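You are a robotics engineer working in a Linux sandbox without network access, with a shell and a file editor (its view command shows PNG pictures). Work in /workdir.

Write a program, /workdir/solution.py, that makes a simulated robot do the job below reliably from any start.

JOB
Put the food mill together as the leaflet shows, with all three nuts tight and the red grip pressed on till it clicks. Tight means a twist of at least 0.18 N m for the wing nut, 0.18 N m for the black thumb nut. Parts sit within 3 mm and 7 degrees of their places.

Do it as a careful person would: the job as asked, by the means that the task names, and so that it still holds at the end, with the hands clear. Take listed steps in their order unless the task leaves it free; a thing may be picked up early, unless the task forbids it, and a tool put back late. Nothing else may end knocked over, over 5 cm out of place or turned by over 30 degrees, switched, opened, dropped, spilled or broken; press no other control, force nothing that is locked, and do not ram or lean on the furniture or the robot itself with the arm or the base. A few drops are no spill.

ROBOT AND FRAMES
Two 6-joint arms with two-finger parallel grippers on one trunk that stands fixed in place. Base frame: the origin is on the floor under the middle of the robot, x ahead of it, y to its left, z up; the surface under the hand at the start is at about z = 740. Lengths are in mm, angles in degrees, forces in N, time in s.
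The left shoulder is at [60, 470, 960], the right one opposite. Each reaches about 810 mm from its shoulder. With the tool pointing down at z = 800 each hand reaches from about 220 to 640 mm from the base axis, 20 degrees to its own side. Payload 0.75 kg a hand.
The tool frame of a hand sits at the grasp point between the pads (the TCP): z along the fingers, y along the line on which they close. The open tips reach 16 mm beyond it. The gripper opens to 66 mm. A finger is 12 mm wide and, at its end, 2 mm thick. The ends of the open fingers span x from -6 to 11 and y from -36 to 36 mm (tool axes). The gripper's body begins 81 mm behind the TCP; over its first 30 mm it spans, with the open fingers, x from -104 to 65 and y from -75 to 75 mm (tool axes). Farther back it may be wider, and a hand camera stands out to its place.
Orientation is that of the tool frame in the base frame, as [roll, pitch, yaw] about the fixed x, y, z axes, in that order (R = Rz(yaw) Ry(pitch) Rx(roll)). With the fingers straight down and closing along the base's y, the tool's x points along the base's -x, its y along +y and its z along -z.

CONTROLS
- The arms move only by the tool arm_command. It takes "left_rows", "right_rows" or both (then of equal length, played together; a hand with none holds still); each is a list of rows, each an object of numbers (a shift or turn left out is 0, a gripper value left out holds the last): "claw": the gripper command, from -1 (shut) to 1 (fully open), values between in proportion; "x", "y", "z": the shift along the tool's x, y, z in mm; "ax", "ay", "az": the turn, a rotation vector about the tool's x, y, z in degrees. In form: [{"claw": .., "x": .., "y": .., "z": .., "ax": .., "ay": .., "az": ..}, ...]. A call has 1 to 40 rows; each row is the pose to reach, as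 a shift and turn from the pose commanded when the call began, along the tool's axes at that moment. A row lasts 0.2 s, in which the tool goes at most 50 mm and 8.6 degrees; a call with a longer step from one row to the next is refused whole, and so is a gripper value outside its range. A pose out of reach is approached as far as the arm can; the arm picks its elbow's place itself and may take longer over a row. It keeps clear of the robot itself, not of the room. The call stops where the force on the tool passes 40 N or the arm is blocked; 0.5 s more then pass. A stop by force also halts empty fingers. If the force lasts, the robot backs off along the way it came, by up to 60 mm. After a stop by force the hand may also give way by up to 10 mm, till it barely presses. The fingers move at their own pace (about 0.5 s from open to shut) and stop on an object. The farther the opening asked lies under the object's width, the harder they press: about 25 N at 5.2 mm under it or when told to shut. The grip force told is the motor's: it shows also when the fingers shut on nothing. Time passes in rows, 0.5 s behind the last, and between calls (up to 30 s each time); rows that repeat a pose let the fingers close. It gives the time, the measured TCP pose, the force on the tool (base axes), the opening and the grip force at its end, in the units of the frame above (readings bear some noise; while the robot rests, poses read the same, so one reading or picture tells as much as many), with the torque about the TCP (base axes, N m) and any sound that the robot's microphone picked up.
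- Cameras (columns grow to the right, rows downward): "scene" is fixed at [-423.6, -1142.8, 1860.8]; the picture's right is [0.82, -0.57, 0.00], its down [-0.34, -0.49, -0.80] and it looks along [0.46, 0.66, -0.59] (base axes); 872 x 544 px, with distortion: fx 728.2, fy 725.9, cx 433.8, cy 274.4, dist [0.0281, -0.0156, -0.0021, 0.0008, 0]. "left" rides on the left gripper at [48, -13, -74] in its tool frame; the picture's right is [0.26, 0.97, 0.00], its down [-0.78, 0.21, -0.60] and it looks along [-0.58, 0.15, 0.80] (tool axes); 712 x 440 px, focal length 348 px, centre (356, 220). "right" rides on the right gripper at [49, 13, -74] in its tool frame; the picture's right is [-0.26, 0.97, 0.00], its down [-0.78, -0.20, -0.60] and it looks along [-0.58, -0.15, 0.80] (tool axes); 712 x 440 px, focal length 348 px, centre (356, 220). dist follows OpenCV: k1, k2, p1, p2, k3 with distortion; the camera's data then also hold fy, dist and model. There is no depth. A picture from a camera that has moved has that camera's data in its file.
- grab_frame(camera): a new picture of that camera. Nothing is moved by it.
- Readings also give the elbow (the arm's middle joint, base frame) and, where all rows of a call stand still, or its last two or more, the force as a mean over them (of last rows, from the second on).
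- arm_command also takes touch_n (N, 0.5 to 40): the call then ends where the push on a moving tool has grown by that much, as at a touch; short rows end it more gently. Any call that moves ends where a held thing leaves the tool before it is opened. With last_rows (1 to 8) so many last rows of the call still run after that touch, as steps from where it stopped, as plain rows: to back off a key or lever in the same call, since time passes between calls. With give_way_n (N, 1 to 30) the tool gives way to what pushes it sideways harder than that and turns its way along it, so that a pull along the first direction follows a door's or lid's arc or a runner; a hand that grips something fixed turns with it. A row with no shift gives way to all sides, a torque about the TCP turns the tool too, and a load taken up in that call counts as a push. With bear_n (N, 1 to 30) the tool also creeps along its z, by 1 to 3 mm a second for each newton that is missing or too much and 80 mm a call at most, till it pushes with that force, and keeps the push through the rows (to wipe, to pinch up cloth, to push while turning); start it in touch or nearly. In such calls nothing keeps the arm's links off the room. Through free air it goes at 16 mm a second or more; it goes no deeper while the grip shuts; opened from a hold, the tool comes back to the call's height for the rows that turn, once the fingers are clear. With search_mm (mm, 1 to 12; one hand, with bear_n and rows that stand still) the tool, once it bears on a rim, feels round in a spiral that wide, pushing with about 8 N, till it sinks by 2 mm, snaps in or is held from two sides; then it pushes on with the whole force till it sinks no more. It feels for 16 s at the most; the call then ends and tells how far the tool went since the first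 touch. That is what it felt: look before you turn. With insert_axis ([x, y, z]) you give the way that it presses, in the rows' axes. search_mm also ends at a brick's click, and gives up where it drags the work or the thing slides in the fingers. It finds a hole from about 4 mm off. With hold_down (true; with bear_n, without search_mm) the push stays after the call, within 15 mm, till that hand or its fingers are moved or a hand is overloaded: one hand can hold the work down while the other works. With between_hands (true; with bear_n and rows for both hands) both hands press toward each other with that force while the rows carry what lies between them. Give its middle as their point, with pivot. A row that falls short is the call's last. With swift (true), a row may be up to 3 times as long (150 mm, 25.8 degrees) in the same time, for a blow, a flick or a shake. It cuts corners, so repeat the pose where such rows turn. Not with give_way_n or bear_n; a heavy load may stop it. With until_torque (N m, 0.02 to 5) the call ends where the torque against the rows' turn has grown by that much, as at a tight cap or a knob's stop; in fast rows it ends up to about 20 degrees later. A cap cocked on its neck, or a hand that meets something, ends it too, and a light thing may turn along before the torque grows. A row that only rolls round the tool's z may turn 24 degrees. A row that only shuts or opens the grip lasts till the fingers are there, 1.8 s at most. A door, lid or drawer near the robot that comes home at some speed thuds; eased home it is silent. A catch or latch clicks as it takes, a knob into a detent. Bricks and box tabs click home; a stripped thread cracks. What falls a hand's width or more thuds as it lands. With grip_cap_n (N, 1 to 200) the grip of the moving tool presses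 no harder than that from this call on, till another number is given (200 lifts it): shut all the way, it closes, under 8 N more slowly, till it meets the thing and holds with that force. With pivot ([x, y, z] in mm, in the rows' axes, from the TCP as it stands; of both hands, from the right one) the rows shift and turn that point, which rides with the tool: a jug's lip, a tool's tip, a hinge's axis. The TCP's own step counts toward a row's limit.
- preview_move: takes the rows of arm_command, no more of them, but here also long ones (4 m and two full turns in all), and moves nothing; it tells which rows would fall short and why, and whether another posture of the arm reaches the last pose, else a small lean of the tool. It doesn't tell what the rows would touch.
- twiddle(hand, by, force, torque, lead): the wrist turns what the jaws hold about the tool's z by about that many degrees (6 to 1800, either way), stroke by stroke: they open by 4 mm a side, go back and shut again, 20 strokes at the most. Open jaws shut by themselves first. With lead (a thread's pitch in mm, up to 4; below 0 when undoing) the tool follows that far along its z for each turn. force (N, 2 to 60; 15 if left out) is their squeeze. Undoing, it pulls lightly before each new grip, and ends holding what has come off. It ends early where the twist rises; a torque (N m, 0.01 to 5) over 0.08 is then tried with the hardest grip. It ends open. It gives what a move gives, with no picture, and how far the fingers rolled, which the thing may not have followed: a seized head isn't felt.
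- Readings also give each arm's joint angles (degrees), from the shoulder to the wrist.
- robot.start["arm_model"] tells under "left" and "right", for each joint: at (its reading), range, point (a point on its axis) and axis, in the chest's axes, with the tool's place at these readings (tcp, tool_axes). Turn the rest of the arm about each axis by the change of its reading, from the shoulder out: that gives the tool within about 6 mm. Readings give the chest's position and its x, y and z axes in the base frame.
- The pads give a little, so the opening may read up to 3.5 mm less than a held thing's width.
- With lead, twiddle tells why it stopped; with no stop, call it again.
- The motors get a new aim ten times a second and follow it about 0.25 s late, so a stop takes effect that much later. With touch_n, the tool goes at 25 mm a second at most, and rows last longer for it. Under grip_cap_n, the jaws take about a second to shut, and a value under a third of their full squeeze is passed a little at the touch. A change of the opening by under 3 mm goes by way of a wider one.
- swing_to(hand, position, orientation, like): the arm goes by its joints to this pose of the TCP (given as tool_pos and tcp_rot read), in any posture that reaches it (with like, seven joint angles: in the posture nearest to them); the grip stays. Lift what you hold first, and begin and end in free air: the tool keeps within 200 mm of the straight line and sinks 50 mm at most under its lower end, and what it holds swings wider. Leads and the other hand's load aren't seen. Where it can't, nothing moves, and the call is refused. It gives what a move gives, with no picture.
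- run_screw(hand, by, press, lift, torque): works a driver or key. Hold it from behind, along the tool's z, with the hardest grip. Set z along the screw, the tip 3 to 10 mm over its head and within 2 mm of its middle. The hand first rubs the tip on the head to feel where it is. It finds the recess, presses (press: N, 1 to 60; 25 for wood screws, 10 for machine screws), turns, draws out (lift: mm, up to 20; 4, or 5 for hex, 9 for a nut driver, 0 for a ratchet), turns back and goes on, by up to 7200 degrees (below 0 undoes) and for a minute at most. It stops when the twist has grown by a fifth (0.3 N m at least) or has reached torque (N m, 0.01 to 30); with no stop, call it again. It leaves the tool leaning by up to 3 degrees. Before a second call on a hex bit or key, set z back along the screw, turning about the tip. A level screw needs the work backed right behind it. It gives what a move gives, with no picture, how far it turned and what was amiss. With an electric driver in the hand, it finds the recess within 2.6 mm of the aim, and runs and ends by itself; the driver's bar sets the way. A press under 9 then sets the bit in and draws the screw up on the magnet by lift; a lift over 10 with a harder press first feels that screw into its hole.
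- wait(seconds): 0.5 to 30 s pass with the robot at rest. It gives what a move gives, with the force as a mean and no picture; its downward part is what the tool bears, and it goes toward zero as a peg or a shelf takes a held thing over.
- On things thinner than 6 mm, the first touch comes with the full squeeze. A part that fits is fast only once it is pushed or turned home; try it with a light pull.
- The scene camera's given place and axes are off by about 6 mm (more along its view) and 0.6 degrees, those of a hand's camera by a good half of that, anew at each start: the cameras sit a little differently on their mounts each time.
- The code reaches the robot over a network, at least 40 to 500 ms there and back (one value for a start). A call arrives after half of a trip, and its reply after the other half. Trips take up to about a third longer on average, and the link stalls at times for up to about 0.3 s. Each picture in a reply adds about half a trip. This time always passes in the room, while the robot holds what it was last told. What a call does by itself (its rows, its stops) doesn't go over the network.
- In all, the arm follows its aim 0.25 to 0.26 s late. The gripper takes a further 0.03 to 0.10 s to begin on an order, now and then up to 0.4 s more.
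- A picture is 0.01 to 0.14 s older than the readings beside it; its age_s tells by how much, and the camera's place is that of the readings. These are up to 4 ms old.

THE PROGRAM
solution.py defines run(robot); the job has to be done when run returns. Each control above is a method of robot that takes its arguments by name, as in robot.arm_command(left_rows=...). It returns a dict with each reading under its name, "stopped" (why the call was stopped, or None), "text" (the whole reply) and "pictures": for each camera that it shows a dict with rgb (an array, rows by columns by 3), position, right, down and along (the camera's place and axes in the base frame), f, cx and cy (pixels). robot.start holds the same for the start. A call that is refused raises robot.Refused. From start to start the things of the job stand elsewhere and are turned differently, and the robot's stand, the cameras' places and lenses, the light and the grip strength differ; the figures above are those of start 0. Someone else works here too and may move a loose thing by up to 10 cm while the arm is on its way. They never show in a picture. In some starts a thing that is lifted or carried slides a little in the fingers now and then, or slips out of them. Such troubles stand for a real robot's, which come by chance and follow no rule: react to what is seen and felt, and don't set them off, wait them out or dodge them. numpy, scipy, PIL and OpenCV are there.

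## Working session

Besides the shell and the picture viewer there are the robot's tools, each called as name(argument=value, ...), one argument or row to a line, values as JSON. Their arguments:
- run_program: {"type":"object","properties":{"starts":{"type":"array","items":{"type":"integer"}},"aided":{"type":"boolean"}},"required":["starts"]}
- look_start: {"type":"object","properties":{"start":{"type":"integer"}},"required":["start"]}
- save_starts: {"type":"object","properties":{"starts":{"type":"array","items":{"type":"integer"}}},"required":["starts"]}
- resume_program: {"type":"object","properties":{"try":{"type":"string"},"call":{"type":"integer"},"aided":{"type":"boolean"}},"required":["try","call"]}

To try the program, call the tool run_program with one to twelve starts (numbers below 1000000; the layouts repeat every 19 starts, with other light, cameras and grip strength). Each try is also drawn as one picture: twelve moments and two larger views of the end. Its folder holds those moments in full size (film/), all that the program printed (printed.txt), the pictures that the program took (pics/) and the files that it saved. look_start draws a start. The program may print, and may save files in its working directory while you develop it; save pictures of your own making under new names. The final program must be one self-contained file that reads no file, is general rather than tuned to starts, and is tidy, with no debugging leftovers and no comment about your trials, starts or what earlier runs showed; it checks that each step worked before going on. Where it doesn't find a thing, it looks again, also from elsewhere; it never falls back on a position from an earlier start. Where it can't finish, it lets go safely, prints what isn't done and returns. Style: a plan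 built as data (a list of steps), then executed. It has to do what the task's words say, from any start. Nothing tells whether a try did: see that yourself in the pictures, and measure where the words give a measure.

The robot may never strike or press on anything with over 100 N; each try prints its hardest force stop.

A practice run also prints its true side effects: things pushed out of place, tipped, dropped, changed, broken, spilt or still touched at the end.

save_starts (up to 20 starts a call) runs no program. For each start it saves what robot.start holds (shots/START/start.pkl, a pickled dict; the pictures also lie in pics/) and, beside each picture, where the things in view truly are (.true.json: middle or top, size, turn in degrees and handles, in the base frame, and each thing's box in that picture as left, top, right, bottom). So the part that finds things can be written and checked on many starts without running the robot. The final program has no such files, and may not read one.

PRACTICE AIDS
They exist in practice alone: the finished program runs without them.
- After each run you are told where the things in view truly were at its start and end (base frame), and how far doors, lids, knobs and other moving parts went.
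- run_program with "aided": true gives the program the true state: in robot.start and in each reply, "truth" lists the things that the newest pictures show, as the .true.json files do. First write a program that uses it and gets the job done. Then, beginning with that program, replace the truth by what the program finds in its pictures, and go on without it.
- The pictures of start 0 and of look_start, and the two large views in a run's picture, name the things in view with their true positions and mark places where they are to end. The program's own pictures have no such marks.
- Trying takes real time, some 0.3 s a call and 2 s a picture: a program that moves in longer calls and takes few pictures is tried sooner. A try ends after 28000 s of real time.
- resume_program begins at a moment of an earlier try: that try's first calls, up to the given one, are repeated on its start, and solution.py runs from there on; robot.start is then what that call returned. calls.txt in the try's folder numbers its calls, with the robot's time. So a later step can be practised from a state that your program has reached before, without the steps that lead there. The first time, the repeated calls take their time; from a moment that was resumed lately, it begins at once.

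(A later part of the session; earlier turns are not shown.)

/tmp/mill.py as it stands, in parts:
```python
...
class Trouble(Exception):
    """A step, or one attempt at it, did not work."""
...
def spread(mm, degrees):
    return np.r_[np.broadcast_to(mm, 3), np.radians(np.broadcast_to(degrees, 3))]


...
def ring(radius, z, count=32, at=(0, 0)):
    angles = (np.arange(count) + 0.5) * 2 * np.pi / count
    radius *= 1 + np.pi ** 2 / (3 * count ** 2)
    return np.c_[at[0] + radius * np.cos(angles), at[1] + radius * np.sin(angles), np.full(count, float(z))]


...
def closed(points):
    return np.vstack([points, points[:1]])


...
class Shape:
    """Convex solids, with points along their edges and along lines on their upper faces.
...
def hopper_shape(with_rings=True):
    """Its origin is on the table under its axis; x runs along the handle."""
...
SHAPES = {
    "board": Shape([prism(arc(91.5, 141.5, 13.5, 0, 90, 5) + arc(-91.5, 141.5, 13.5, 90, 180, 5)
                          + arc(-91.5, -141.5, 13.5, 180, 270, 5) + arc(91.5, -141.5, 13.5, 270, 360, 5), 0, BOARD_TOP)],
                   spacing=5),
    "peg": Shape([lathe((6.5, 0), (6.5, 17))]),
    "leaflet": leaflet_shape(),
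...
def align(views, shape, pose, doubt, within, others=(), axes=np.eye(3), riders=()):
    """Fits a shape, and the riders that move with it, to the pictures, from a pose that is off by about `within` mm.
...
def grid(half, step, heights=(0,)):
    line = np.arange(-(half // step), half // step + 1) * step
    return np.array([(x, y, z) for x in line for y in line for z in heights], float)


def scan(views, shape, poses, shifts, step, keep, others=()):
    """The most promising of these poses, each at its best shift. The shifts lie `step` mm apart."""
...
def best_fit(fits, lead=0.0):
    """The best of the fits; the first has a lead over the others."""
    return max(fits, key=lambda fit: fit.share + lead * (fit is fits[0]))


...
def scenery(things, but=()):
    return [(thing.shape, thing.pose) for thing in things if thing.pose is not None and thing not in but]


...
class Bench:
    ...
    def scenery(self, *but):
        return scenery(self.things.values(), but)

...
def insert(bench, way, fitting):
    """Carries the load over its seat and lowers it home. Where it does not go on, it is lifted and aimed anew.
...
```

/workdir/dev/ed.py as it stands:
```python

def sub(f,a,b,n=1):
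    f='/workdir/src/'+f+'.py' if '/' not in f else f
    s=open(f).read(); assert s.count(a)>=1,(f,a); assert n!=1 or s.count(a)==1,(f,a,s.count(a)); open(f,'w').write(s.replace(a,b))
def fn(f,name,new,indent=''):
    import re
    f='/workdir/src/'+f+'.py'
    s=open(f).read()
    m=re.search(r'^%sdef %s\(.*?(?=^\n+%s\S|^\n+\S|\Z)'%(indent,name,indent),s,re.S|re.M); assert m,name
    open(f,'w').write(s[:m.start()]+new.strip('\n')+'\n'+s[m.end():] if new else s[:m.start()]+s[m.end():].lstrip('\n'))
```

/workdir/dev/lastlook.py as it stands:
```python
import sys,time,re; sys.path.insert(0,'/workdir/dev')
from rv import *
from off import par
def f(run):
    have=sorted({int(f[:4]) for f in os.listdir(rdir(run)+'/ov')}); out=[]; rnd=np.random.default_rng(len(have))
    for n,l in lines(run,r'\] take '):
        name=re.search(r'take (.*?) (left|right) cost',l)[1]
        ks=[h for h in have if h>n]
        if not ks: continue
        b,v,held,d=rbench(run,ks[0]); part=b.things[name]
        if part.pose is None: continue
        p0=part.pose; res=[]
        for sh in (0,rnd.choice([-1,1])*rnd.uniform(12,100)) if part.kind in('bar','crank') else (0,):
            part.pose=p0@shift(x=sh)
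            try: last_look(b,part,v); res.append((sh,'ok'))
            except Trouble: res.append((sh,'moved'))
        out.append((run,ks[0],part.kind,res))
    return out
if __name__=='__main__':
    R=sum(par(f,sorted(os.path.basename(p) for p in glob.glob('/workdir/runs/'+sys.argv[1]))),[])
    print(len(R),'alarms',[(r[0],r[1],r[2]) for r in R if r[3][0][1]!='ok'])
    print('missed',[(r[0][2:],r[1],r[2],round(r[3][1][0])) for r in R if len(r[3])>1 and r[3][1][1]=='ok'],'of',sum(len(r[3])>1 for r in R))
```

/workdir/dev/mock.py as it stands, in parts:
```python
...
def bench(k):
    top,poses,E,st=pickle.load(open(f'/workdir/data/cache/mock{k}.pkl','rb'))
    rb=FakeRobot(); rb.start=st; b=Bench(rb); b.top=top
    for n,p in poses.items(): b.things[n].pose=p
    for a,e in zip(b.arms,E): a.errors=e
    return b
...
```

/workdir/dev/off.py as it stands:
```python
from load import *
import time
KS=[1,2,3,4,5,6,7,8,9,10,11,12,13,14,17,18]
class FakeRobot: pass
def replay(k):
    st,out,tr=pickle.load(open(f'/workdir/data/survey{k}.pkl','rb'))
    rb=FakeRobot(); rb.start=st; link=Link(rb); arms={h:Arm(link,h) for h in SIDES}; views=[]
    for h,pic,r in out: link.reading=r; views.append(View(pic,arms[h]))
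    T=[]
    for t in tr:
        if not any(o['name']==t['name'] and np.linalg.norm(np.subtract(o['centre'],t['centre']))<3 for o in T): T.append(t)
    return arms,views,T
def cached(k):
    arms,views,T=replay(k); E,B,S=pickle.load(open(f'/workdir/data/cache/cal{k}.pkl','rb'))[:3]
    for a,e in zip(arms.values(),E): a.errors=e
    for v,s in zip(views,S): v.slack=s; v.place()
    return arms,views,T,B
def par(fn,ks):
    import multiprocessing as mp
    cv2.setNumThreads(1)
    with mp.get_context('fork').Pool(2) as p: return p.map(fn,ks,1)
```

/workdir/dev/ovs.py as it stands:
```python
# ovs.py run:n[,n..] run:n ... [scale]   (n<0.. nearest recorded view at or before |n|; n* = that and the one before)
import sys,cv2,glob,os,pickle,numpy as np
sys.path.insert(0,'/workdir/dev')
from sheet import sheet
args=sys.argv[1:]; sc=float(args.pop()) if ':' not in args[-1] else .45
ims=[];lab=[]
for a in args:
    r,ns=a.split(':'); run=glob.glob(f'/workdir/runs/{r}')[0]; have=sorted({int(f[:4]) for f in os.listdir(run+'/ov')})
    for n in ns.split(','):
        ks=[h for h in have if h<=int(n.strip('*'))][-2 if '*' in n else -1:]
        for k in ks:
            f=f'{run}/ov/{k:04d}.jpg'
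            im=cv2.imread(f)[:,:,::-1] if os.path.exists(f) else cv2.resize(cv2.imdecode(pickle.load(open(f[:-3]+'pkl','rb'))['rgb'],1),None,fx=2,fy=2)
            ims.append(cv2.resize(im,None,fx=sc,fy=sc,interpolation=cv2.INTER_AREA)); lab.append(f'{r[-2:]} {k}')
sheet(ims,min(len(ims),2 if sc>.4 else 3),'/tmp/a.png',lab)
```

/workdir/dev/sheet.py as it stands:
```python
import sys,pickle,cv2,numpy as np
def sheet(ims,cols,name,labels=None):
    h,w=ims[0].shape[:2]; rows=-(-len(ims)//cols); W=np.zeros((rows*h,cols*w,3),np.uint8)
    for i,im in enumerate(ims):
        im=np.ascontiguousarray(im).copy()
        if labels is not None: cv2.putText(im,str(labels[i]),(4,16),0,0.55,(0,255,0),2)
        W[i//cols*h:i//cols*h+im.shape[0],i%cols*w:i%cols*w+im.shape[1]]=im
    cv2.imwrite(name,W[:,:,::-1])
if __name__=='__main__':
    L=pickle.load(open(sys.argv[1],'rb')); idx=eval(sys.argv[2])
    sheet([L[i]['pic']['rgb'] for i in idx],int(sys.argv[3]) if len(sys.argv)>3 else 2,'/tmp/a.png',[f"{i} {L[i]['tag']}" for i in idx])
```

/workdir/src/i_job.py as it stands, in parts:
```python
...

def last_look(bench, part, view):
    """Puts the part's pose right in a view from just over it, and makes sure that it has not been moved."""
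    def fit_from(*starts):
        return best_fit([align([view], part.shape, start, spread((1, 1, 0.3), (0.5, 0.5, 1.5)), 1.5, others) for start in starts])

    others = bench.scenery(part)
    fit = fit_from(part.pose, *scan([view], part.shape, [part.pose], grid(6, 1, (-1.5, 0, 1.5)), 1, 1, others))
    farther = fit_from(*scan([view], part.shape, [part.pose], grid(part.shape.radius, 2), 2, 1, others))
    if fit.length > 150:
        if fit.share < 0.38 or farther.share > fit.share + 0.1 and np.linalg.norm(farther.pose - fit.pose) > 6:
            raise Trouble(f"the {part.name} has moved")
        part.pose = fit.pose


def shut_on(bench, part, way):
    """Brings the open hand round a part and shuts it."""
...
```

```bash
cd /workdir && cat src/b_shapes.py
```

```text
# ---------------------------------------------------------------- shapes

def ring(radius, z, count=32, at=(0, 0)):
    angles = (np.arange(count) + 0.5) * 2 * np.pi / count
    radius *= 1 + np.pi ** 2 / (3 * count ** 2)
    return np.c_[at[0] + radius * np.cos(angles), at[1] + radius * np.sin(angles), np.full(count, float(z))]


def lathe(*profile, count=24, at=(0, 0)):
    return np.vstack([ring(radius, z, count, at) for radius, z in profile])


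def prism(corners, low, high):
    return np.array([(x, y, z) for z in (low, high) for x, y in corners], float)


def block(x0, x1, y0, y1, z0, z1):
    return prism([(x0, y0), (x1, y0), (x1, y1), (x0, y1)], z0, z1)


def arc(x, y, radius, start, end, count):
    return [(x + radius * np.cos(a), y + radius * np.sin(a)) for a in np.radians(np.linspace(start, end, count))]


def rod(start, end, radius):
    start, end = np.array(start, float), np.array(end, float)
    across = np.linalg.svd([end - start])[2][1:]
    rim = ring(radius, 0, 8)[:, :2] @ across
    return np.vstack([start + rim, end + rim])


def closed(points):
    return np.vstack([points, points[:1]])


Solid = namedtuple("Solid", "corners planes")


class Shape:
    """Convex solids, with points along their edges and along lines on their upper faces.

    `holes` are lines on the underside. `masses` hide and collide like the solids but have no edges
    worth fitting. Without `creases` only the contour of the solids counts.
    """

    def __init__(self, solids=(), lines=(), masses=(), holes=(), spacing=1.5, creases=True):
        self.solids, edges = [], []
        for number, corners in enumerate([*solids, *masses]):
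            hull = ConvexHull(corners)
            planes = hull.equations
            distinct = np.unique(planes.round(4) + 0.0, axis=0, return_index=True)[1]
            self.solids.append(Solid(corners, planes[distinct]))
            for face, neighbours in enumerate(hull.neighbors):
                for corner, other in enumerate(neighbours):
                    if other > face and planes[face, :3] @ planes[other, :3] < 0.9999:
                        ends = corners[np.delete(hull.simplices[face], corner)]
                        edges.append([*ends.ravel(), *planes[face, :3], *planes[other, :3], number < len(solids)])
        edges += [[*a, *b, *face, *face, 2] for face, group in ((Z, lines), (-Z, holes))
                  for line in group for a, b in zip(line[:-1], line[1:])]
        edges = np.array(edges, float)
        counts = np.ceil(np.linalg.norm(edges[:, 3:6] - edges[:, :3], axis=1) / spacing).astype(int)
        rows = np.repeat(edges, counts, axis=0)
        steps = (rows[:, 3:6] - rows[:, :3]) / np.repeat(counts, counts)[:, None]
        points = rows[:, :3] + steps * (np.concatenate([np.arange(n) for n in counts]) + 0.5)[:, None]
        self.cloud = points[np.unique(np.round(points / (2 * spacing)), axis=0, return_index=True)[1]]
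        self.corners = np.vstack([solid.corners for solid in self.solids])
        self.middles = np.array([solid.corners.mean(0) for solid in self.solids])
        self.radii = np.array([cdist([middle], solid.corners).max() for middle, solid in zip(self.middles, self.solids)])
        self.half = np.ptp(self.corners, axis=0) / 2
        self.middle = self.corners.min(0) + self.half
        self.radius = cdist([self.middle], self.corners).max()
        drawn = rows[:, 12] > 0
        self.points, self.steps, self.faces = points[drawn], steps[drawn], (rows[drawn, 6:9], rows[drawn, 9:12])
        self.sharp = creases & ((self.faces[0] * self.faces[1]).sum(1) < 0.8) | (rows[drawn, 12] == 2)

    def hides(self, points, eye, margin):
        """Which of the points the shape, grown by margin, hides from the eye."""
        rays, offsets = points - eye, self.middles - eye
        lengths, towards = (rays * rays).sum(1), offsets @ rays.T
        along = np.clip(towards / lengths, 0, 1)
        passing = ((offsets * offsets).sum(1)[:, None] + along * (along * lengths - 2 * towards)
                   < (self.radii[:, None] + max(margin, 0)) ** 2)
        covered = np.zeros(len(points), bool)
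        for number in np.flatnonzero(passing.any(1)):
            planes, near = self.solids[number].planes, passing[number]
            slope = planes[:, :3] @ rays[near].T + 1e-9
            cut = (margin - planes[:, :3] @ eye - planes[:, 3])[:, None] / slope
            covered[near] |= np.where(slope < 0, cut, 0).max(0) < np.where(slope > 0, cut, 1).min(0).clip(None, 1)
        return covered

    def visible(self, eye):
        """The edge points that show from the eye."""
        front, back = (((eye - self.points) * face).sum(1) > 0 for face in self.faces)
        shown = np.flatnonzero((front != back) | (front & self.sharp))
        return shown[~self.hides(self.points[shown], eye, -0.25)]

    def gap(self, points, most):
        """How near the points come to the shape; `most` if they stay farther off."""
        points = points[(abs(points - self.middle) < self.half + max(most, 0)).all(1)]
        if not len(points):
            return most
        passing = cdist(self.middles, points) < self.radii[:, None] + max(most, 0)
        for number in np.flatnonzero(passing.any(1)):
            planes = self.solids[number].planes
            most = min(most, (planes[:, :3] @ points[passing[number]].T + planes[:, 3:]).max(0).min())
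        return most


LEDGE_Z, RIM_Z, STUD_Y, STUD_TOP = 44.0, 112.0, 106.0, 132.0
BOARD_TOP, CRANK_ARM = 9.0, 68.0
PEG_PLACE = shift(30.4, 75.4, BOARD_TOP)


def hopper_shape(with_rings=True):
    """Its origin is on the table under its axis; x runs along the handle."""
    solids, masses = [block(117, 173.5, -10.3, 10.3, 99, 110)], [block(95, 117, -7, 7, 102, 107)]
    for s in (-1, 1):
        solids += [block(-12.6, 12.6, s * 97.5, s * 118, 108.8, RIM_Z),
                   lathe((2.8, RIM_Z), (2.8, STUD_TOP - 0.8), (2.1, STUD_TOP), count=16, at=(0, s * STUD_Y))]
    for way in np.array([(1, 1), (1, -1), (-1, 1), (-1, -1)]):
        solids.append(lathe((6.7, 0), (6.7, 8.7), count=16, at=85 * way))
        masses += [rod((*way * 85, 9), (*way * 80, 58), 3), rod((*way * 80, 58), (*way * 58, 86), 3)]
    wall = ((94, RIM_Z - 0.5), (97.5, RIM_Z - 0.5), (52.3, 48), (55, 42))
    masses += [np.array([(r * np.cos(a), r * np.sin(a), z) for a in np.radians([k, k + 15]) for r, z in wall])
               for k in range(0, 360, 15)]
    lines = [ring(98, RIM_Z, 128), ring(93.3, RIM_Z, 128), ring(51.3, LEDGE_Z, 64), ring(44.8, LEDGE_Z, 64)]
    return Shape(solids, [closed(line) for line in lines if with_rings], masses, spacing=2.5)


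def paddle_shape():
    rim = np.c_[arc(0, 0, 46.2, 0, 302, 49), np.linspace(1, 20.5, 49)]
    inner = rim * (0.27, 0.27, 1)
    blade = [np.vstack([np.maximum(piece[k:k + 5] - drop * Z, (-50, -50, 0)) for piece in (rim, inner) for drop in (0.7, 2.2)])
             for k in range(0, 48, 4)]
    return Shape([lathe((12, 0), (12, 22.3)), lathe((5.8, 22.3), (5.8, 77)), block(-3.9, 3.9, -3.9, 3.9, 77, 90),
                  lathe((2.8, 90), (2.8, 101.2), (2, 102), count=16)], [np.vstack([inner[0], rim, inner[-1]])], blade)


def wing_nut_shape():
    wing = ((7.4, 0.8), (14.9, 7.2), (16, 9.6), (15.2, 16.3), (9.2, 16.8), (5.1, 8.8))
    wings = [np.array([(s * x, y, z) for x, z in wing for y in (-1.85, 1.85)]) for s in (-1, 1)]
    return Shape([lathe((6.8, 0), (7, 8.3))] + wings, [closed(ring(3.3, 8.3, 16))], holes=[closed(ring(3.3, 0, 16))], spacing=1)


def leaflet_shape():
    """Its origin is the middle of its lower edge; it leans back along x."""
    sheet = apply(turn(Y, 26), block(0, 2, -210, 210, 0, 295))
    return Shape([sheet], masses=[np.vstack([sheet * (1, 0.7, 0.95) + (2, 0, 0), block(8, 193, -147, 147, 0, 2)])], spacing=8)


def finger_shape(side):
    """One finger of a shut hand, in the tool frame."""
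    def section(z, x0, x1, y0, y1):
        return [(x, side * y, z) for x in (x0, x1) for y in (y0, y1)]

    tip, middle = section(16, -2.5, 7.6, 0.4, 1.4), section(-16, -13.5, 14, 2.2, 14.8)
    knee, root = section(-36, -20.4, 18, 3.2, 23), section(-62, -27, 27, 3, 27)
    return Shape([np.array(tip + middle)], masses=[np.array(middle + knee), np.array(knee + root + section(-48, -27, 27, 3, 27))],
                 creases=False)


SHAPES = {
    "board": Shape([prism(arc(91.5, 141.5, 13.5, 0, 90, 5) + arc(-91.5, 141.5, 13.5, 90, 180, 5)
                          + arc(-91.5, -141.5, 13.5, 180, 270, 5) + arc(91.5, -141.5, 13.5, 270, 360, 5), 0, BOARD_TOP)],
                   spacing=5),
    "peg": Shape([lathe((6.5, 0), (6.5, 17))]),
    "leaflet": leaflet_shape(),
    "hopper": hopper_shape(),
    "disc": Shape([lathe((50.1, 0), (50.1, 3.2), count=64), lathe((6.9, 3.2), (6.9, 18.2), (5.9, 19.2))]),
    "paddle": paddle_shape(),
    "sleeve": Shape([lathe((10.8, 0), (10.8, 42), count=32)], [closed(ring(6.5, 42))], holes=[closed(ring(6.5, 0))]),
    "bar": Shape([block(-118.2, 118.2, -11.1, 11.1, 0, 7.8)],
                 [closed(ring(6.5, 7.8))] + [closed(ring(3.5, 7.8, 16, (x, 0))) for x in (-STUD_Y, STUD_Y)]),
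    "wing nut": wing_nut_shape(),
    "crank": Shape([block(-9.9, 9.9, -9.9, 9.9, 0, 14.2), prism([(9.9, 7.8), (9.9, -7.8)] + arc(69, 0, 7.8, -90, 90, 9), 0, 8.3),
                    lathe((3.85, 8.3), (3.85, 23.4), (2.9, 24.4), count=16, at=(CRANK_ARM, 0))],
                   [closed(block(-4.35, 4.35, -4.35, 4.35, 0, 14.2)[4:])]),
    "thumb nut": Shape([lathe((12.6, 0), (12.6, 12.4), (12.2, 14.4), (8, 16.7), (3, 17.3), count=32)],
                       holes=[closed(ring(3.3, 0, 16))]),
    "grip": Shape([lathe((9.5, 0), (9.5, 16.8)), lathe((9.5, 16.8), (13.3, 23.6), (13.6, 31), (8.9, 38.2), count=32)]),
}
FITTINGS = hopper_shape(with_rings=False)
WHOLE_MILL = Shape(masses=[lathe((102, 0), (102, RIM_Z + 2)), block(-18, 18, -124, 124, RIM_Z, 139), lathe((13, RIM_Z), (13, 156))],
                   spacing=5)
FINGERS = {side: finger_shape(side) for side in (-1, 1)}
PALM = Shape(masses=[block(-30, 30, -80, 80, -125, -77), block(-32, 32, -44, 44, -230, -125),
                     block(-109, -27, -30, 30, -165, -77), block(27, 70, -30, 30, -114, -58)], spacing=5)
HAND_CORNERS = np.vstack([PALM.corners, FINGERS[1].corners[:8]])
PALM_POINTS = np.array([(x, y, -77) for x, y in [*product((-28, 0, 28), (-78, -52, -26, 0, 26, 52, 78)),
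                                                 *product((-107, -80, -54), (-28, 0, 28))]]
                       + [(x, y, -58) for x, y in product((29, 48, 68), (-28, 0, 28))], float)
TURNING_HAND = Shape(masses=[lathe((25, 16), (58, -62)), lathe((76, -58), (76, -77)), lathe((113, -77), (113, -200))], spacing=5)
STAND_X, STAND_Z = 186.0, 846.0
TABLE = Shape(masses=[block(100, 950, -800, 800, TABLE_Z - 50, TABLE_Z)], spacing=500), np.eye(4)
ROOM = Shape(masses=[block(-300, STAND_X, -800, 800, 600, STAND_Z),
                     block(-40, 165, 370, 570, 800, 1010), block(-40, 165, -570, -370, 800, 1010),
                     block(100, 950, 660, 800, 600, 1500), block(900, 950, -800, 800, 600, 1500)], spacing=500), np.eye(4)


def fingers(tool, opening):
    return [(FINGERS[side], tool @ shift(y=side * opening / 2)) for side in (-1, 1)]


def hand(tool, opening):
    return fingers(tool, opening) + [(PALM, tool)]


def clearance(movers, fixed, most):
    """The least gap between two lists of (shape, pose), if that is under `most`."""
    apart = cdist(*([apply(pose, shape.middle) for shape, pose in group] for group in (movers, fixed)))
    apart -= np.add.outer(*([shape.radius for shape, _ in group] for group in (movers, fixed)))
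    for first, second in np.argwhere(apart < most):
        (shape, pose), (other, place) = movers[first], fixed[second]
        between = inverse(place) @ pose
        most = shape.gap(apply(inverse(between), other.cloud), other.gap(apply(between, shape.cloud), most))
    return most
```

```bash
cd /workdir && export OMP_NUM_THREADS=1 OPENBLAS_NUM_THREADS=1 && cat > /tmp/e.py <<'EOF'
import sys; sys.path.insert(0,'/workdir/dev')
from ed import *
sub('b_shapes','FITTINGS = hopper_shape(with_rings=False)\n','''FITTINGS = hopper_shape(with_rings=False)
BAR_HOLE = Shape([], [closed(ring(6.5, 7.8))], [SHAPES["bar"].corners], [closed(ring(6.5, 0))])
''')
fn('i_job','last_look','''
def last_look(bench, part, view):
    """Puts the part's pose right in a view from just over it, and makes sure that it has not been moved.

    The bar's edges do not show whether it has been slid lengthwise, but its hole does.
    """
    others, doubt = bench.scenery(part), spread((1, 1, 0.3), (0.5, 0.5, 1.5))
    starts = [part.pose] + scan([view], part.shape, [part.pose], grid(6, 1, (-1.5, 0, 1.5)), 1, 1, others)
    fit = best_fit([align([view], part.shape, start, doubt, 1.5, others) for start in starts])
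    if fit.length > 150:
        hole = align([view], BAR_HOLE, fit.pose, spread(0.5, 0.1), 1, others) if part.kind == "bar" else fit
        if fit.share < 0.38 or hole.share < 0.25:
            raise Trouble(f"the {part.name} has moved")
        part.pose = fit.pose
''')
EOF
python /tmp/e.py && time python dev/lastlook.py '03[4-7]_*'
```

```text
497 alarms [('035_start115', 313, 'wing nut'), ('036_start146', 218, 'bar'), ('037_start152', 190, 'bar')]
missed [('4_start111', 439, 'crank', 50), ('5_start116', 435, 'crank', 97), ('5_start132', 428, 'crank', 78), ('6_start135', 504, 'crank', -16), ('6_start137', 68, 'crank', 81), ('6_start143', 461, 'crank', 12), ('7_start154', 634, 'crank', 73)] of 116
real	0m41.443s
user	0m53.726s
sys	0m3.381s
```

```bash
cd /workdir; grep -n -i "force\|Trouble\|trouble" runs/037_start163/trace.txt | head; cat runs/037_start163/printed.txt | tail; cat dev/tr.sh
```

```text
91:[ 224  382s] force right [13.0, 21.3, -0.6]
168:[ 382  732s] TROUBLE Slipped('dropped on purpose')  <_myplay:2441 <follow:814 <travel:1304 <go:1317 <look_from:1971 <insert:1984
263:[ 612 1230s] TROUBLE Slipped('dropped on purpose')  <_myplay:2441 <follow:814 <travel:1304 <go:1317 <look_from:1971 <insert:1984
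275:[ 641 1285s] force right [16.2, 20.4, 0.5]
281:[ 646 1292s] force right [13.8, 18.2, 0.1]
284:[ 648 1295s] force right [14.5, 18.3, -0.7]
290:[ 653 1303s] force right [13.9, 18.3, -0.8]
314:[ 692 1365s] STOP stopped in row 1 (right hand): the force on the tool passed its limit at 40 N (the readings are from after the stop); the commanded pose is now the me
315:[ 692 1365s] TROUBLE Trouble('the right arm stopped: stopped in row 1 (right hand): the force on the tool passed its limit at 40 N (the readings are from after the stop); the commanded pose is now the measured one')  <command:781 <play:788 <w:2374 <_myplay:2428 <set_fingers:861 <shut_on:1834
320:[ 711 1404s] force right [-18.7, -4.2, 15.0]
DROP second wing nut
screw on the second wing nut: dropped on purpose
DROP crank
set the crank on the square: dropped on purpose
screw on the thumb nut: the right arm stopped: stopped in row 1 (right hand): the force on the tool passed its limit at 40 N (the readings are from after the stop); the commanded pose is now the measured one
DROP grip
press the grip on: dropped on purpose
DONE 895 calls 1769 s, cpu 236
#!/bin/bash
# tr.sh RUN FROMSTEP [TOSTEP] : compact trace
awk -v a="==== $2 " -v b="==== ${3:-99} " 'index($0,a){p=1} index($0,b){p=0} p' /workdir/runs/$1/trace.txt | grep -v "${EXCL:-  low \| roll }" | sed -E 's/\] [0-9. ]*([0-9]\.[0-9]+ len[0-9]*)/] \1/; s/  +/ /g; s/\[ /[/g' | cut -c1-${W:-175}
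```

```bash
cd /workdir && cat src/d_arm.py; cat dev/trace.py
```

```text
# ---------------------------------------------------------------- one arm

FULL_OPENING = 66.0
ARM_DOUBT = np.r_[np.radians([2, 1.5, 1.5, 4, 4, 2]), np.radians([0, 0.08, 0.15, 0.2, 0.2, 0]) + 1e-6,
                  spread(12, 0.12), spread(4, 0.35)]


class Link:
    """The robot, its newest readings, and whether a snap fit was last heard to close rather than to pop open."""

    def __init__(self, robot):
        self.robot, self.reading, self.clicked = robot, robot.start, False

    def call(self, control, **arguments):
        try:
            reply = getattr(self.robot, control)(**arguments)
        except self.robot.Refused as refusal:
            raise Trouble(f"{control} was refused: {refusal}") from None
        if "left_tool_pos" in reply:
            self.reading = reply
        for sound in re.findall(r"snap|click|pop", "".join(re.findall(r"^heard.*", reply.get("text", ""), re.MULTILINE))):
            self.clicked = sound != "pop"
        return reply


def slackness(side, joints):
    """How far each joint's aim lies from the joint at rest, and how much farther it must lead to move it."""
    load = weight_torques(*forward(side, joints))
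    return (np.radians(load * [0, -0.135, -0.115, -0.4, -0.4, 0]),
            np.radians([0.135, 0.2 + 0.075 * abs(load[1]), 0.33, 0.18, 0.22, 0.125]))


def between(start, end, mm, degrees):
    """Poses from after start up to end, no farther apart than that."""
    step = difference(end, start)
    count = int(max(np.linalg.norm(step[:3]) / mm, np.degrees(np.linalg.norm(step[3:])) / degrees)) + 1
    return [nudged(start, step * k / count) for k in range(1, count + 1)]


def claw(opening):
    return float(np.clip(2 * opening / FULL_OPENING - 1, -1, 1))


def allowed(joints):
    return ((joints > JOINT_RANGE[0]) & (joints < JOINT_RANGE[1])).all(-1)


class Arm:
    """An arm as it truly stands: its readings, put right by the errors that calibration has found.

    errors: the joints' offsets and their sag, the stand's shift and turn, the camera's shift and turn.
    aim: the joint angles last commanded; only a guess while the arm is `adrift` after a stop.
    load, hold, origin: the part in the fingers, where they hold it, and the pose from which they took it.
    taken, grip: its pose in the tool frame as it was taken, and as it was last seen.
    """

    def __init__(self, link, name):
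        self.link, self.name, self.side = link, name, SIDES[name]
        self.errors = np.zeros(len(ARM_DOUBT))
        self.aim, self.adrift = self.joints(), True
        self.load = self.hold = self.origin = self.taken = self.grip = None
        camera = link.reading["pictures"][name]
        axes = Rotation.from_matrix(np.array([camera["right"], camera["down"], camera["along"]]).T).as_matrix()
        self.given_mount = inverse(self.read_pose()) @ frame(camera["position"], axes)

    def read(self, what):
        return np.array(self.link.reading[f"{self.name}_{what}"], float)

    @property
    def opening(self):
        return float(self.read("opening"))

    def read_pose(self):
        return frame(self.read("tool_pos"), Rotation.from_euler("xyz", self.read("tcp_rot"), degrees=True).as_matrix())

    def joints(self):
        return backward(self.side, self.read_pose())

    def stand(self):
        return frame(shoulder(self.side) + self.errors[12:15], rotation(self.errors[15:18])) @ frame(-shoulder(self.side))

    def bent(self, joints):
        return self.errors[:6] + self.errors[6:12] * weight_torques(*forward(self.side, joints))

    def tool_at(self, joints):
        return self.stand() @ forward(self.side, joints + self.bent(joints))[0]

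    def tool(self):
        return self.tool_at(self.joints())

    def tool_slopes(self, joints):
        tool, points, directions = forward(self.side, joints + self.bent(joints))
        slopes = jacobian(tool[:3, 3], points, directions)
        return np.hstack([slopes, slopes * weight_torques(tool, points, directions),
                          lever(tool[:3, 3] - shoulder(self.side)), np.zeros((6, 6))])

    def mount(self):
        return nudged(self.given_mount, self.errors[18:])

    def bulk(self, tool, opening=None):
        """The hand and its load, with the tool at that pose."""
        load = [(self.load.shape, tool @ self.grip)] if self.load else []
        return hand(tool, self.opening if opening is None else opening) + load

    def joints_for(self, tool):
        """The readings at which the tool truly has this pose."""
        true = backward(self.side, inverse(self.stand()) @ tool)
        return true - self.bent(true - self.errors[:6])

    def strain(self, tools):
        """How awkward each of these poses is for the arm; infinite if it has too little room to move there."""
        true = backward(self.side, inverse(self.stand()) @ tools)
        joints = true - self.errors[:6]
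        used = ((joints - EASY_RANGE[:, None]) / (JOINT_RANGE - EASY_RANGE)[:, None]).max(0).clip(0)
        feasible = (used < 0.86).all(-1) & (true[..., 2] > JOINT_RANGE[0, 2])
        return np.where(feasible, 3 * (used ** 2).sum(-1) + 0.05 * joints[..., 5] ** 2, np.inf)

    def drawn_in(self, tool):
        """The pose, moved level towards the shoulder as far as is needed to reach it with ease."""
        for _ in range(40):
            if self.joints_for(tool)[2] > JOINT_RANGE[0, 2] + 0.06:
                break
            tool = frame(5 * unit((shoulder(self.side) - apply(tool, -HAND * Z)) * (1, 1, 0))) @ tool
        return tool

    def rows(self, aims, opening):
        back, rows = inverse(forward(self.side, self.aim)[0]), []
        for aim in aims:
            step = back @ forward(self.side, aim)[0]
            rows.append(dict(zip(("x", "y", "z", "ax", "ay", "az"), np.r_[step[:3, 3], np.degrees(rotation_vector(step))].tolist())))
            if opening is not None:
                rows[-1]["claw"] = claw(opening)
        return rows

    def command(self, rows, aim, **options):
        """Sends rows that end at these joint angles. False if they ended at the torque asked for."""
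        reply = self.link.call("arm_command", **{f"{self.name}_rows": rows}, **options)
        stop = reply["stopped"] or ("out of reach" if "approached as far" in reply["text"] else None)
        moved = not np.allclose(aim, self.aim)
        self.aim, self.adrift = (self.joints(), True) if stop else (aim, self.adrift)
        stop = stop if moved else reply["stopped"]
        if stop and "left the tool" in stop:
            raise Slipped(f"something slipped out of the {self.name} hand")
        if stop and "torque grew" not in stop:
            raise Trouble(f"the {self.name} arm stopped: {stop}")
        return not stop

    def play(self, aims, opening=None):
        """Sends the joints' aims, one a row."""
        for first in range(0, len(aims), 20):
            batch = aims[first:first + 20]
            self.command(self.rows(batch, opening), batch[-1])

    def paced(self, aims, pace):
        """The way through these aims, cut into rows of at most `pace` mm."""
        aims, lengths = np.array([self.aim] + aims), [0.0]
        for start, end in zip(aims, aims[1:]):
            tool, points, directions = forward(self.side, (start + end) / 2)
            speed = jacobian(tool[:3, 3], points, directions) @ (end - start)
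            lengths.append(max(np.linalg.norm(speed[:3]) / pace, np.degrees(np.linalg.norm(speed[3:])) / min(6.5, pace), 1e-3))
        ends = np.cumsum(lengths)
        marks = np.linspace(0, ends[-1], int(ends[-1]) + 2)[1:]
        return list(np.transpose([np.interp(marks, ends, angles) for angles in aims.T]))

    def follow(self, path, pace, opening=None):
        """Takes the joints along a path of readings, leading each by the lag that its friction causes."""
        if not allowed(np.array(path[-1])):
            raise Trouble(f"a pose is out of the {self.name} arm's reach")
        start, aims, gone = self.joints(), [], np.zeros(6)
        sag, friction = slackness(self.side, start)
        way = np.clip((self.aim - start - sag) / friction, -1, 1)
        for before, joints in zip([start] + path, path):
            step = joints - before
            gone = np.where(gone * step >= 0, gone + step, step)
            way = np.where(abs(gone) > 0.0008, np.sign(gone), way)
            sag, friction = slackness(self.side, joints)
            aims += [before + sag + way * friction] * (not aims) + [joints + sag + way * friction]
        self.play(self.paced(aims, pace), opening)

    def line(self, start, end):
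        return [self.joints_for(pose) for pose in between(start, end, 12, 4)]

    def glide(self, tool, pace=10.0, opening=None):
        self.follow(self.line(self.tool(), tool), pace, opening)

    def settle(self, point, target, within=0.8, height=1.5, tries=6):
        """Brings a point of the tool to target. The wrist, which moves only in jerks, is left as it stands."""
        for _ in range(tries):
            joints, place = self.joints(), apply(self.tool(), point)
            miss, (sag, friction) = target - place, slackness(self.side, joints)
            if np.hypot(*miss[:2]) < within and abs(miss[2]) < height:
                return
            slopes = jacobian(place, *forward(self.side, joints)[1:])[:3]
            used = [0, 1, 2] if abs(miss[2]) > 0.8 * height else [0, 2]
            step = np.zeros(6)
            step[used] = np.linalg.solve(slopes[:len(used), used], miss[:len(used)]).clip(-0.02, 0.02)
            way = np.sign(step) * (abs(step) * np.linalg.norm(slopes, axis=0) > 0.5 * within)
            lead = np.clip(way * (self.aim - joints - sag), 0.5 * friction, friction + 0.004)
            self.play([np.where(way, joints + sag + way * (lead + 0.7 * abs(step)), self.aim)])

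    def roll(self, degrees, feed=0.0, opening=None, rests=0, **options):
        """Turns the tool about its own axis (clockwise if positive) while it advances by feed, then rests some rows.

        With an opening, the fingers open that far for the turn and shut again after it.
        """
        shares = np.linspace(0, 1, int(abs(degrees) / (22 if opening else 15)) + 2)
        first, *rows = [{"az": float(degrees * part), "z": float(feed * part)} for part in shares]
        if opening:
            rows = [{**first, "claw": claw(opening)}] * 2 + rows + rows[-1:] + [{**rows[-1], "claw": -1}] * 3
        aim = backward(self.side, forward(self.side, self.aim)[0] @ shift(z=feed) @ turn(Z, degrees))
        return self.command(rows + rows[-1:] * rests, aim, **options)

    def relax(self):
        """Takes all push off the joints."""
        self.play(self.paced([self.joints() + slackness(self.side, self.joints())[0]], 10))

    def anchor(self):
        """Makes the commanded pose a known one. The hand has to be in free air."""
        aim = self.joints()
        self.link.call("swing_to", hand=self.name, position=self.read("tool_pos").tolist(),
                       orientation=self.read("tcp_rot").tolist(), like=self.read("joint angles").tolist())
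        self.aim, self.adrift = aim, False

    def set_fingers(self, opening):
        self.play([self.aim] * 4, opening)

    def look(self):
        return View(self.link.call("grab_frame", camera=self.name)["pictures"][self.name], self)




# ======== development trace (not part of the final program)
import os, pickle, time, functools, traceback
np.set_printoptions(precision=1, suppress=True, linewidth=200)
_log, _S = open("trace.txt", "w", buffering=1), dict(n=0, depth=0, pend=[], hold=0, bench=None, fits=[], truth=[], t=0, pic=0)
os.makedirs("ov", exist_ok=True)
def say(*a): print(f"[{_S['n']:4d} {_S['t']:4.0f}s]", *a, file=_log)
def _d(a, b): d = difference(a, b); return np.r_[d[:3], np.degrees(d[3:])]
def _flush():
    b = _S["bench"]
    for n, v, held in _S["pend"]:
        items = b.scenery() + ([(v.arm.load.shape, v.tool @ v.arm.grip)] if v.arm.load else [])
        im = cv2.resize(v.rgb, None, fx=2, fy=2, interpolation=cv2.INTER_CUBIC)
        for i, (sh, p) in enumerate(items):
            for x, y in (v.outline(sh, p, items[:i] + items[i + 1:]).pixels * 2 + .5).clip(-50, 5000): cv2.circle(im, (int(x * 4), int(y * 4)), 3, (0, 255, 0), -1, cv2.LINE_AA, 2)
        cv2.imwrite(f"ov/{n:04d}.jpg", im[:, :, ::-1], [1, 85])
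    _S["pend"] = []
_call = Link.call
def _mycall(self, control, **kw):
    if not _S["hold"] and _S["pend"]: _flush()
    _S["n"] += 1
    r = _call(self, control, **kw)
    _S["t"] = r.get("time", _S["t"])
    if r.get("stopped") and "torque grew" not in r["stopped"]: say("STOP", r["stopped"][:150])
    for l in r.get("text", "").splitlines():
        if l.startswith("heard"): say(l)
    if "approached as far" in r.get("text", ""): say("FAR", [l for l in r["text"].splitlines() if "approached as far" in l][0][:400])
    for h in SIDES:
        if f"{h}_force" in r and np.linalg.norm(r[f"{h}_force"]) > 22: say("force", h, r[f"{h}_force"])
    if r.get("truth"): _S["truth"] = r["truth"]
    return r
Link.call = _mycall
_look = Arm.look
def _mylook(self):
    v = _look(self); b = _S["bench"]
    if b.top is not None: _S["pend"].append((_S["n"], v, None))
    pickle.dump(dict(arm=self.name, joints=v.joints, opening=v.opening, tool=v.tool, camera=v.camera, focal=v.focal, centre=v.centre, rgb=cv2.imencode(".png", v.rgb)[1], truth=_S["truth"],
                     things={n: t.pose for n, t in b.things.items()}, load=self.load and (self.load.name, self.grip, self.taken), errors=self.errors), open(f"ov/{_S['n']:04d}.pkl", "wb"))
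    return v
Arm.look = _mylook
_align = align
def align(*a, **k):
    f = _align(*a, **k); _S["fits"].append(f); return f
def _shares(): return " ".join(f"{f.share:.2f}" for f in _S["fits"][-7:]) + (f" len{_S['fits'][-1].length:.0f}" if _S["fits"] else "")
def _wrap(owner, name, before=None, after=None, hold=False):
    fn = getattr(owner, name) if owner else globals()[name]
    @functools.wraps(fn)
    def w(*a, **k):
        s = before(*a, **k) if before else None
        if after: _S["fits"] = []
        _S["hold"] += hold
        try: r = fn(*a, **k)
        finally: _S["hold"] -= hold
        if after: after(s, r, *a, **k)
        return r
    setattr(owner, name, w) if owner else globals().__setitem__(name, w)
def _way(w): return f"{w.arm.name} cost {w.cost:.1f} hold {w.hold.height} tilt {tilt(w.start @ w.grasp @ DOWN):.0f}->{tilt(w.target @ w.grasp @ DOWN):.0f} open {w.opening:.0f}/{w.release:.0f} to {w.target[:3, 3]} t{tilt(w.target):.0f}"
_NM = {'disc': 'disc', 'paddle': 'paddle', 'bar': 'bridge', 'crank': 'mill crank', 'grip': 'grip', 'sleeve': 'sleeve', 'thumb nut': 'thumb', 'wing nut': 'wing'}
def _true(p):
    T = [t for t in _S["truth"] if _NM[p.kind] in t["name"]]
    if not T or p.pose is None: return ""
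    c = p.middle; t = min(T, key=lambda t: np.linalg.norm(t["centre"] - c))
    return f"| true-off {c - t['centre']} tilt {t['tilt']} z {t['foot_top_z']}"
_bf = best_fit
def best_fit(fits, **k):
    if traceback.extract_stack()[-2].name == "inspect": _S["ins"] = " ".join(f"{f.share:.2f}" for f in fits) + f" len{fits[0].length:.0f}"
    return _bf(fits, **k)
_wrap(Bench, "views_of", None, lambda s, r, b, p, *a: len(r) < 2 and say(" views", len(r)) or len(r) == 2 and angle_between(r[0].eye - p, r[1].eye - p) < 30 and say(f" parallax {angle_between(r[0].eye - p, r[1].eye - p):.0f}"), hold=True); _wrap(Bench, "survey", hold=True)
_wrap(Bench, "locate", lambda b, p: p.pose, lambda s, r, b, p: say("locate", p.name, p.pose[:3, 3], f"t{tilt(p.pose):.0f}", s is not None and _d(p.pose, s), _shares(), _true(p)))
_wrap(Bench, "search", lambda b, p: say("SEARCH", p.name))
_wrap(Bench, "seek_mill", lambda b: say("SEEK hopper"))
_wrap(Bench, "check_grip", lambda b, a: a.grip, lambda s, r, b, a: say(" grip", f"o{a.opening:.1f}", _d(a.grip @ shift(z=a.hold.height), s @ shift(z=a.hold.height)), f"best {max(f.share for f in _S['fits']):.2f} first {_S['fits'][0].share:.2f} len{_S['fits'][0].length:.0f}"))
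_wrap(Bench, "refit_mill", lambda b, *a: b.hopper.pose, lambda s, r, b, *a: say(" mill", r, _d(b.hopper.pose, s), _shares()))
_wrap(Bench, "follow_mill", lambda b, *a: b.hopper.pose, lambda s, r, b, *a: say(" track", True, _d(b.hopper.pose @ shift(z=140), s @ shift(z=140)), f"z{b.hopper.pose[2, 3] - TABLE_Z:.1f} best {max(f.share for f in _S['fits']):.2f} first {_S['fits'][0].share:.2f} len{_S['fits'][0].length:.0f}"))
_wrap(Bench, "track_swing", lambda b, *a: b.hopper.pose, lambda s, r, b, *a: say(" swing", _d(b.hopper.pose, s), b.hopper.pose[:2, 3], round(heading(b.hopper.pose[:3, 0])), _shares()))
_wrap(Bench, "refit_on_mill", lambda b, v, p, *a, **k: p.pose, lambda s, r, b, v, p, *a, **k: say(" on mill", p.name, _d(p.pose, s), f"best {max(f.share for f in _S['fits']):.2f} len{_S['fits'][0].length:.0f}"))
_wrap(None, "shut_on", lambda b, p, w: say("take", p.name, _way(w)))
_wrap(None, "slide_hopper", lambda b, P: say("slide", P[0, :2, 3], round(heading(P[0, :3, 0])), P[-1, :2, 3], round(heading(P[-1, :3, 0]))))
_wrap(None, "lower", None, lambda s, r, a, seat, *x: say(f" lower -> {r} {(inverse(seat) @ a.tool() @ a.grip)[2, 3]:.1f}", "F", a.read("force")))
_wrap(None, "press", None, lambda s, r, b, a, o: say("   eased", (a.tool() @ a.grip)[:3, 3], "F", a.read("force")))
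_wrap(None, "let_go", lambda a, o: say(" let go", a.load.name, (a.tool() @ a.grip)[:3, 3], f"t{tilt(a.tool() @ a.grip):.0f}"))
_wrap(None, "inspect", None, lambda s, r, b, p, *a: say(" inspect", p.name, r is not None and _d(r, np.eye(4)), _S.pop("ins", ""), _true(p)))
_wrap(None, "recover", lambda b, t: say("TROUBLE", repr(t), "".join(f" <{f.name}:{f.lineno}" for f in traceback.extract_tb(t.__traceback__)[::-1][:6])))
_wrap(Arm, "roll", None, lambda s, r, a, d, *x, **k: d > 0 and say(f"  roll {d:.0f} {r} z {a.tool()[2, 3] - TABLE_Z:.1f} o {a.opening:.1f} T {a.read('wrist_torque')[2]:.2f} F {a.read('force')}"))
_wrap(Arm, "glide", None, lambda s, r, a, t, *x: traceback.extract_stack()[-3].name == "move" and say("   low", _d(a.tool() @ a.grip, t @ a.grip), f"z {(a.tool() @ a.grip)[2, 3] - TABLE_Z:.1f} F", a.read("force")))
_wrap(Arm, "play", None, lambda s, r, a, *x: traceback.extract_stack()[-4].name == "press" and say("   press", (a.tool() @ a.grip)[:3, 3], f"t{tilt(a.tool() @ a.grip):.1f} o{a.opening:.1f} F", a.read("force"), a.read("wrist_torque")))
_wrap(Arm, "settle", None, lambda s, r, a, p, t, *x, **k: say(" settle", apply(a.tool(), p) - t))
_wrap(None, "calibrate", None, lambda s, r, *a, **k: say("calibrate", np.round(r, 2).tolist()))
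_wrap(Bench, "find_loose", None, lambda s, r, b, v: say("found", [(p.name, None if p.pose is None else (p.pose[:2, 3].round().tolist(), round(tilt(p.pose)))) for p in b.loose()]))
_carry_out = carry_out
def carry_out(bench, step):
    k = [s.title for s in PLAN].index(step.title)
    say(f"==== {k} {step.title} (cpu {time.process_time():.0f})")
    pickle.dump(dict(n=_S["n"], top=bench.top, things={n: (t.pose, t.fitted) for n, t in bench.things.items()}, arms=[(a.errors, a.aim, a.adrift, a.given_mount) for a in bench.arms]), open(f"state{k}.pkl", "wb"))
    return _carry_out(bench, step)
DROPS = 0.0
_D = dict(rng=None, left=None, done={})
_take0, _play0 = take, Arm.play
def take(bench, part, way):
    if _D["rng"] is None: _D["rng"] = np.random.default_rng(int(abs(bench.arms[0].errors).sum() * 1e6))
    r = _D["rng"]; _D["left"] = None
    if r.random() < DROPS * 0.3 ** _D["done"].get(part.name, 0): _D["left"] = int(r.uniform(4, 26) if r.random() < .85 else r.uniform(26, 45))
    _take0(bench, part, way)
def _myplay(self, aims, opening=None):
    names = [f.name for f in traceback.extract_stack()]
    if _D["left"] is None or not self.load or not ("travel" in names or "take" in names and "shut_on" not in names): return _play0(self, aims, opening)
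    if _D["left"] > len(aims):
        _D["left"] -= len(aims); return _play0(self, aims, opening)
    k, _D["left"] = _D["left"], None
    _D["done"][self.load.name] = _D["done"].get(self.load.name, 0) + 1
    batch = (list(aims) + [aims[-1]] * 3)[:k + 2][:40]
    rows = self.rows(batch, None)
    for row in rows[-3:]: row["claw"] = claw(self.hold.width + 12)
    self.command(rows, batch[-1])
    say("DROP", self.load.name, "at", self.tool()[:3, 3], "from", self.origin[:3, 3])
    print("DROP", self.load.name)
    _play0(self, [self.aim] * 4, 0)
    self.adrift = True
    raise Slipped("dropped on purpose")
Arm.play = _myplay
RESUME = None
LAST = 99
def run(robot):
    first = 0
    if RESUME:
        st = pickle.load(open(f"/workdir/runs/{RESUME[0]}/state{RESUME[1]}.pkl", "rb")); first = RESUME[1]; _S["n"] = st["n"]
        robot.start["pictures"] = {h: dict(position=[0, 0, 0], right=X, down=Y, along=Z) for h in SIDES}
    bench = _S["bench"] = Bench(robot)
    if RESUME:
        bench.top = st["top"]
        for n, (p, f) in st["things"].items(): bench.things[n].pose, bench.things[n].fitted = p, f
        for a, s in zip(bench.arms, st["arms"]): a.errors, a.aim, a.adrift, a.given_mount = s
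    try:
        for step in PLAN[first:LAST]:
            if not carry_out(bench, step):
                carry_out(bench, PLAN[-1]); print("NOT DONE:", step.title); return
        print("DONE", _S["n"], "calls", round(_S["t"]), "s, cpu", round(time.process_time()))
    except Exception:
        say(traceback.format_exc()); print(traceback.format_exc()[-600:])
    finally:
        _flush()
```

```bash
cd /workdir && sed -n 296,335p runs/037_start163/trace.txt | cut -c1-220 | grep -v " low "; ls runs/037_start163/ov | grep jpg | awk -F. '$1>675 && $1<720' | tr '\n' ' '
```

```text
[ 665 1320s]  lower -> True -0.6 F [-0.1  0.4  2.6]
[ 666 1320s]  grip o19.3 [ 0.  -0.1 -0.1  0.1  0.  -0.1] best 0.52 first 0.52 len443
[ 666 1320s]  let go crank [425.3  99.4 865.8] t0
[ 675 1338s]  mill True [-1.6 -1.3 -1.5  0.2  0.   0.8] 0.78 0.81 0.81 0.81 0.81 len4443
[ 675 1338s]  on mill paddle [ 1.5  2.1  0.   0.  -0.   2.5] best 0.44 len790
[ 675 1338s]  inspect crank [  0.3  -0.4   0.2   2.1   2.5 -89.7] 0.65 0.65 0.62 0.63 len1167 | true-off [-0.6  2.2 -0.4] tilt 3 z [860.0, 889.0]
[ 675 1338s] ==== 10 screw on the thumb nut (cpu 205)
[ 681 1353s] locate thumb nut [ 585.5 -325.6  740.4] t0 [ 0.3  0.2  0.  -2.6 -0.8  1.6] 0.61 0.61 0.43 0.21 0.61 0.61 0.61 len646 | true-off [4.5 3.4 1.1] tilt 0 z [740.0, 757.0]
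[ 681 1353s] take thumb nut right cost 2.0 hold 7.5 tilt 35->35 open 42/42 to [425.8 100.2 884. ] t0
[ 691 1364s]  settle [ 1.8 -1.6  2.9]
[ 692 1365s] STOP stopped in row 1 (right hand): the force on the tool passed its limit at 40 N (the readings are from after the stop); the commanded pose is now the me
[ 692 1365s] TROUBLE Trouble('the right arm stopped: stopped in row 1 (right hand): the force on the tool passed its limit at 40 N (the readings are from after the stop); the commanded pose is now the measured one')  <co
[ 701 1382s]  mill True [ 0.6 -0.1  0.   0.  -0.2  0.1] 0.82 0.82 0.83 0.83 0.82 len4307
[ 701 1382s]  on mill crank [ 0.1  0.6  0.   0.  -0.   0.5] best 0.61 len1219
[ 707 1396s] locate thumb nut [ 586.2 -325.2  740.6] t0 [-1.4 -2.4  1.6 -0.2 -0.3  1.1] 0.56 0.56 0.44 0.22 0.56 0.51 0.55 len643 | true-off [4.1 3.8 1.2] tilt 0 z [740.0, 757.0]
[ 707 1396s] take thumb nut right cost 2.3 hold 7.5 tilt 35->35 open 42/42 to [426.  100.7 884. ] t0
[ 711 1404s] force right [-18.7, -4.2, 15.0]
[ 717 1408s]  settle [0.7 4.1 2.7]
[ 720 1412s]  grip o24.7 [-1.8 -0.2  0.1 -0.  -1.1  0. ] best 0.74 first 0.22 len326
[ 724 1418s]  grip o24.7 [-0.1 -0.   0.2  0.   0.3 -0. ] best 0.70 first 0.31 len327
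[ 724 1418s]  track True [ 0.3 -0.6  1.1 -0.1  0.2 -0.2] z1.8 best 0.71 first 0.70 len1368
[ 724 1418s]  on mill crank [-0.   0.3  0.  -0.   0.  -0. ] best 0.35 len650
[ 725 1420s] force right [14.8, 21.0, -0.5]
[ 727 1421s]  grip o24.7 [ 0.1  0.  -0.2 -0.   0.1  0. ] best 0.70 first 0.27 len327
[ 727 1421s]  track True [-0.8  0.5  0.3 -0.1  0.  -0. ] z2.0 best 0.71 first 0.71 len1422
[ 727 1421s]  on mill crank [ 0.2 -0.1 -0.   0.   0.   0.5] best 0.43 len682
[ 732 1426s] force right [14.9, 21.0, -1.4]
[ 734 1428s]  settle [-0.8 -1.  -1.1]
[ 736 1431s]  lower -> True -0.5 F [ 8.8 11.3  8.4]
[ 737 1431s]  grip o24.6 [ 0.1  0.1 -0.2  0.   0.6 -0. ] best 0.70 first 0.31 len327
0679.jpg 0681.jpg 0684.jpg 0699.jpg 0701.jpg 0705.jpg 0707.jpg 0710.jpg 
```

```bash
cd /workdir/dev && export OMP_NUM_THREADS=1 && python ovs.py 037_start163:681,684,705,710 0.5 && grep -n -A14 "^ *6\(8[5-9]\|9[0-3]\)\b" ../runs/037_start163/calls.txt | cut -c1-200 | head -14
```

```text
685:685 1359.3 s arm_command
686:686 1360.1 s arm_command
687:687 1360.8 s arm_command
688:688 1361.6 s arm_command
689:689 1362.4 s arm_command
690:690 1363.1 s arm_command
691:691 1363.9 s arm_command
692:692 1364.7 s arm_command
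693:693 1366.1 s arm_command
694-694 1367.8 s arm_command
695-695 1368.7 s swing_to
696-696 1372.4 s arm_command
697-697 1373.2 s swing_to
698-698 1377.2 s arm_command
```

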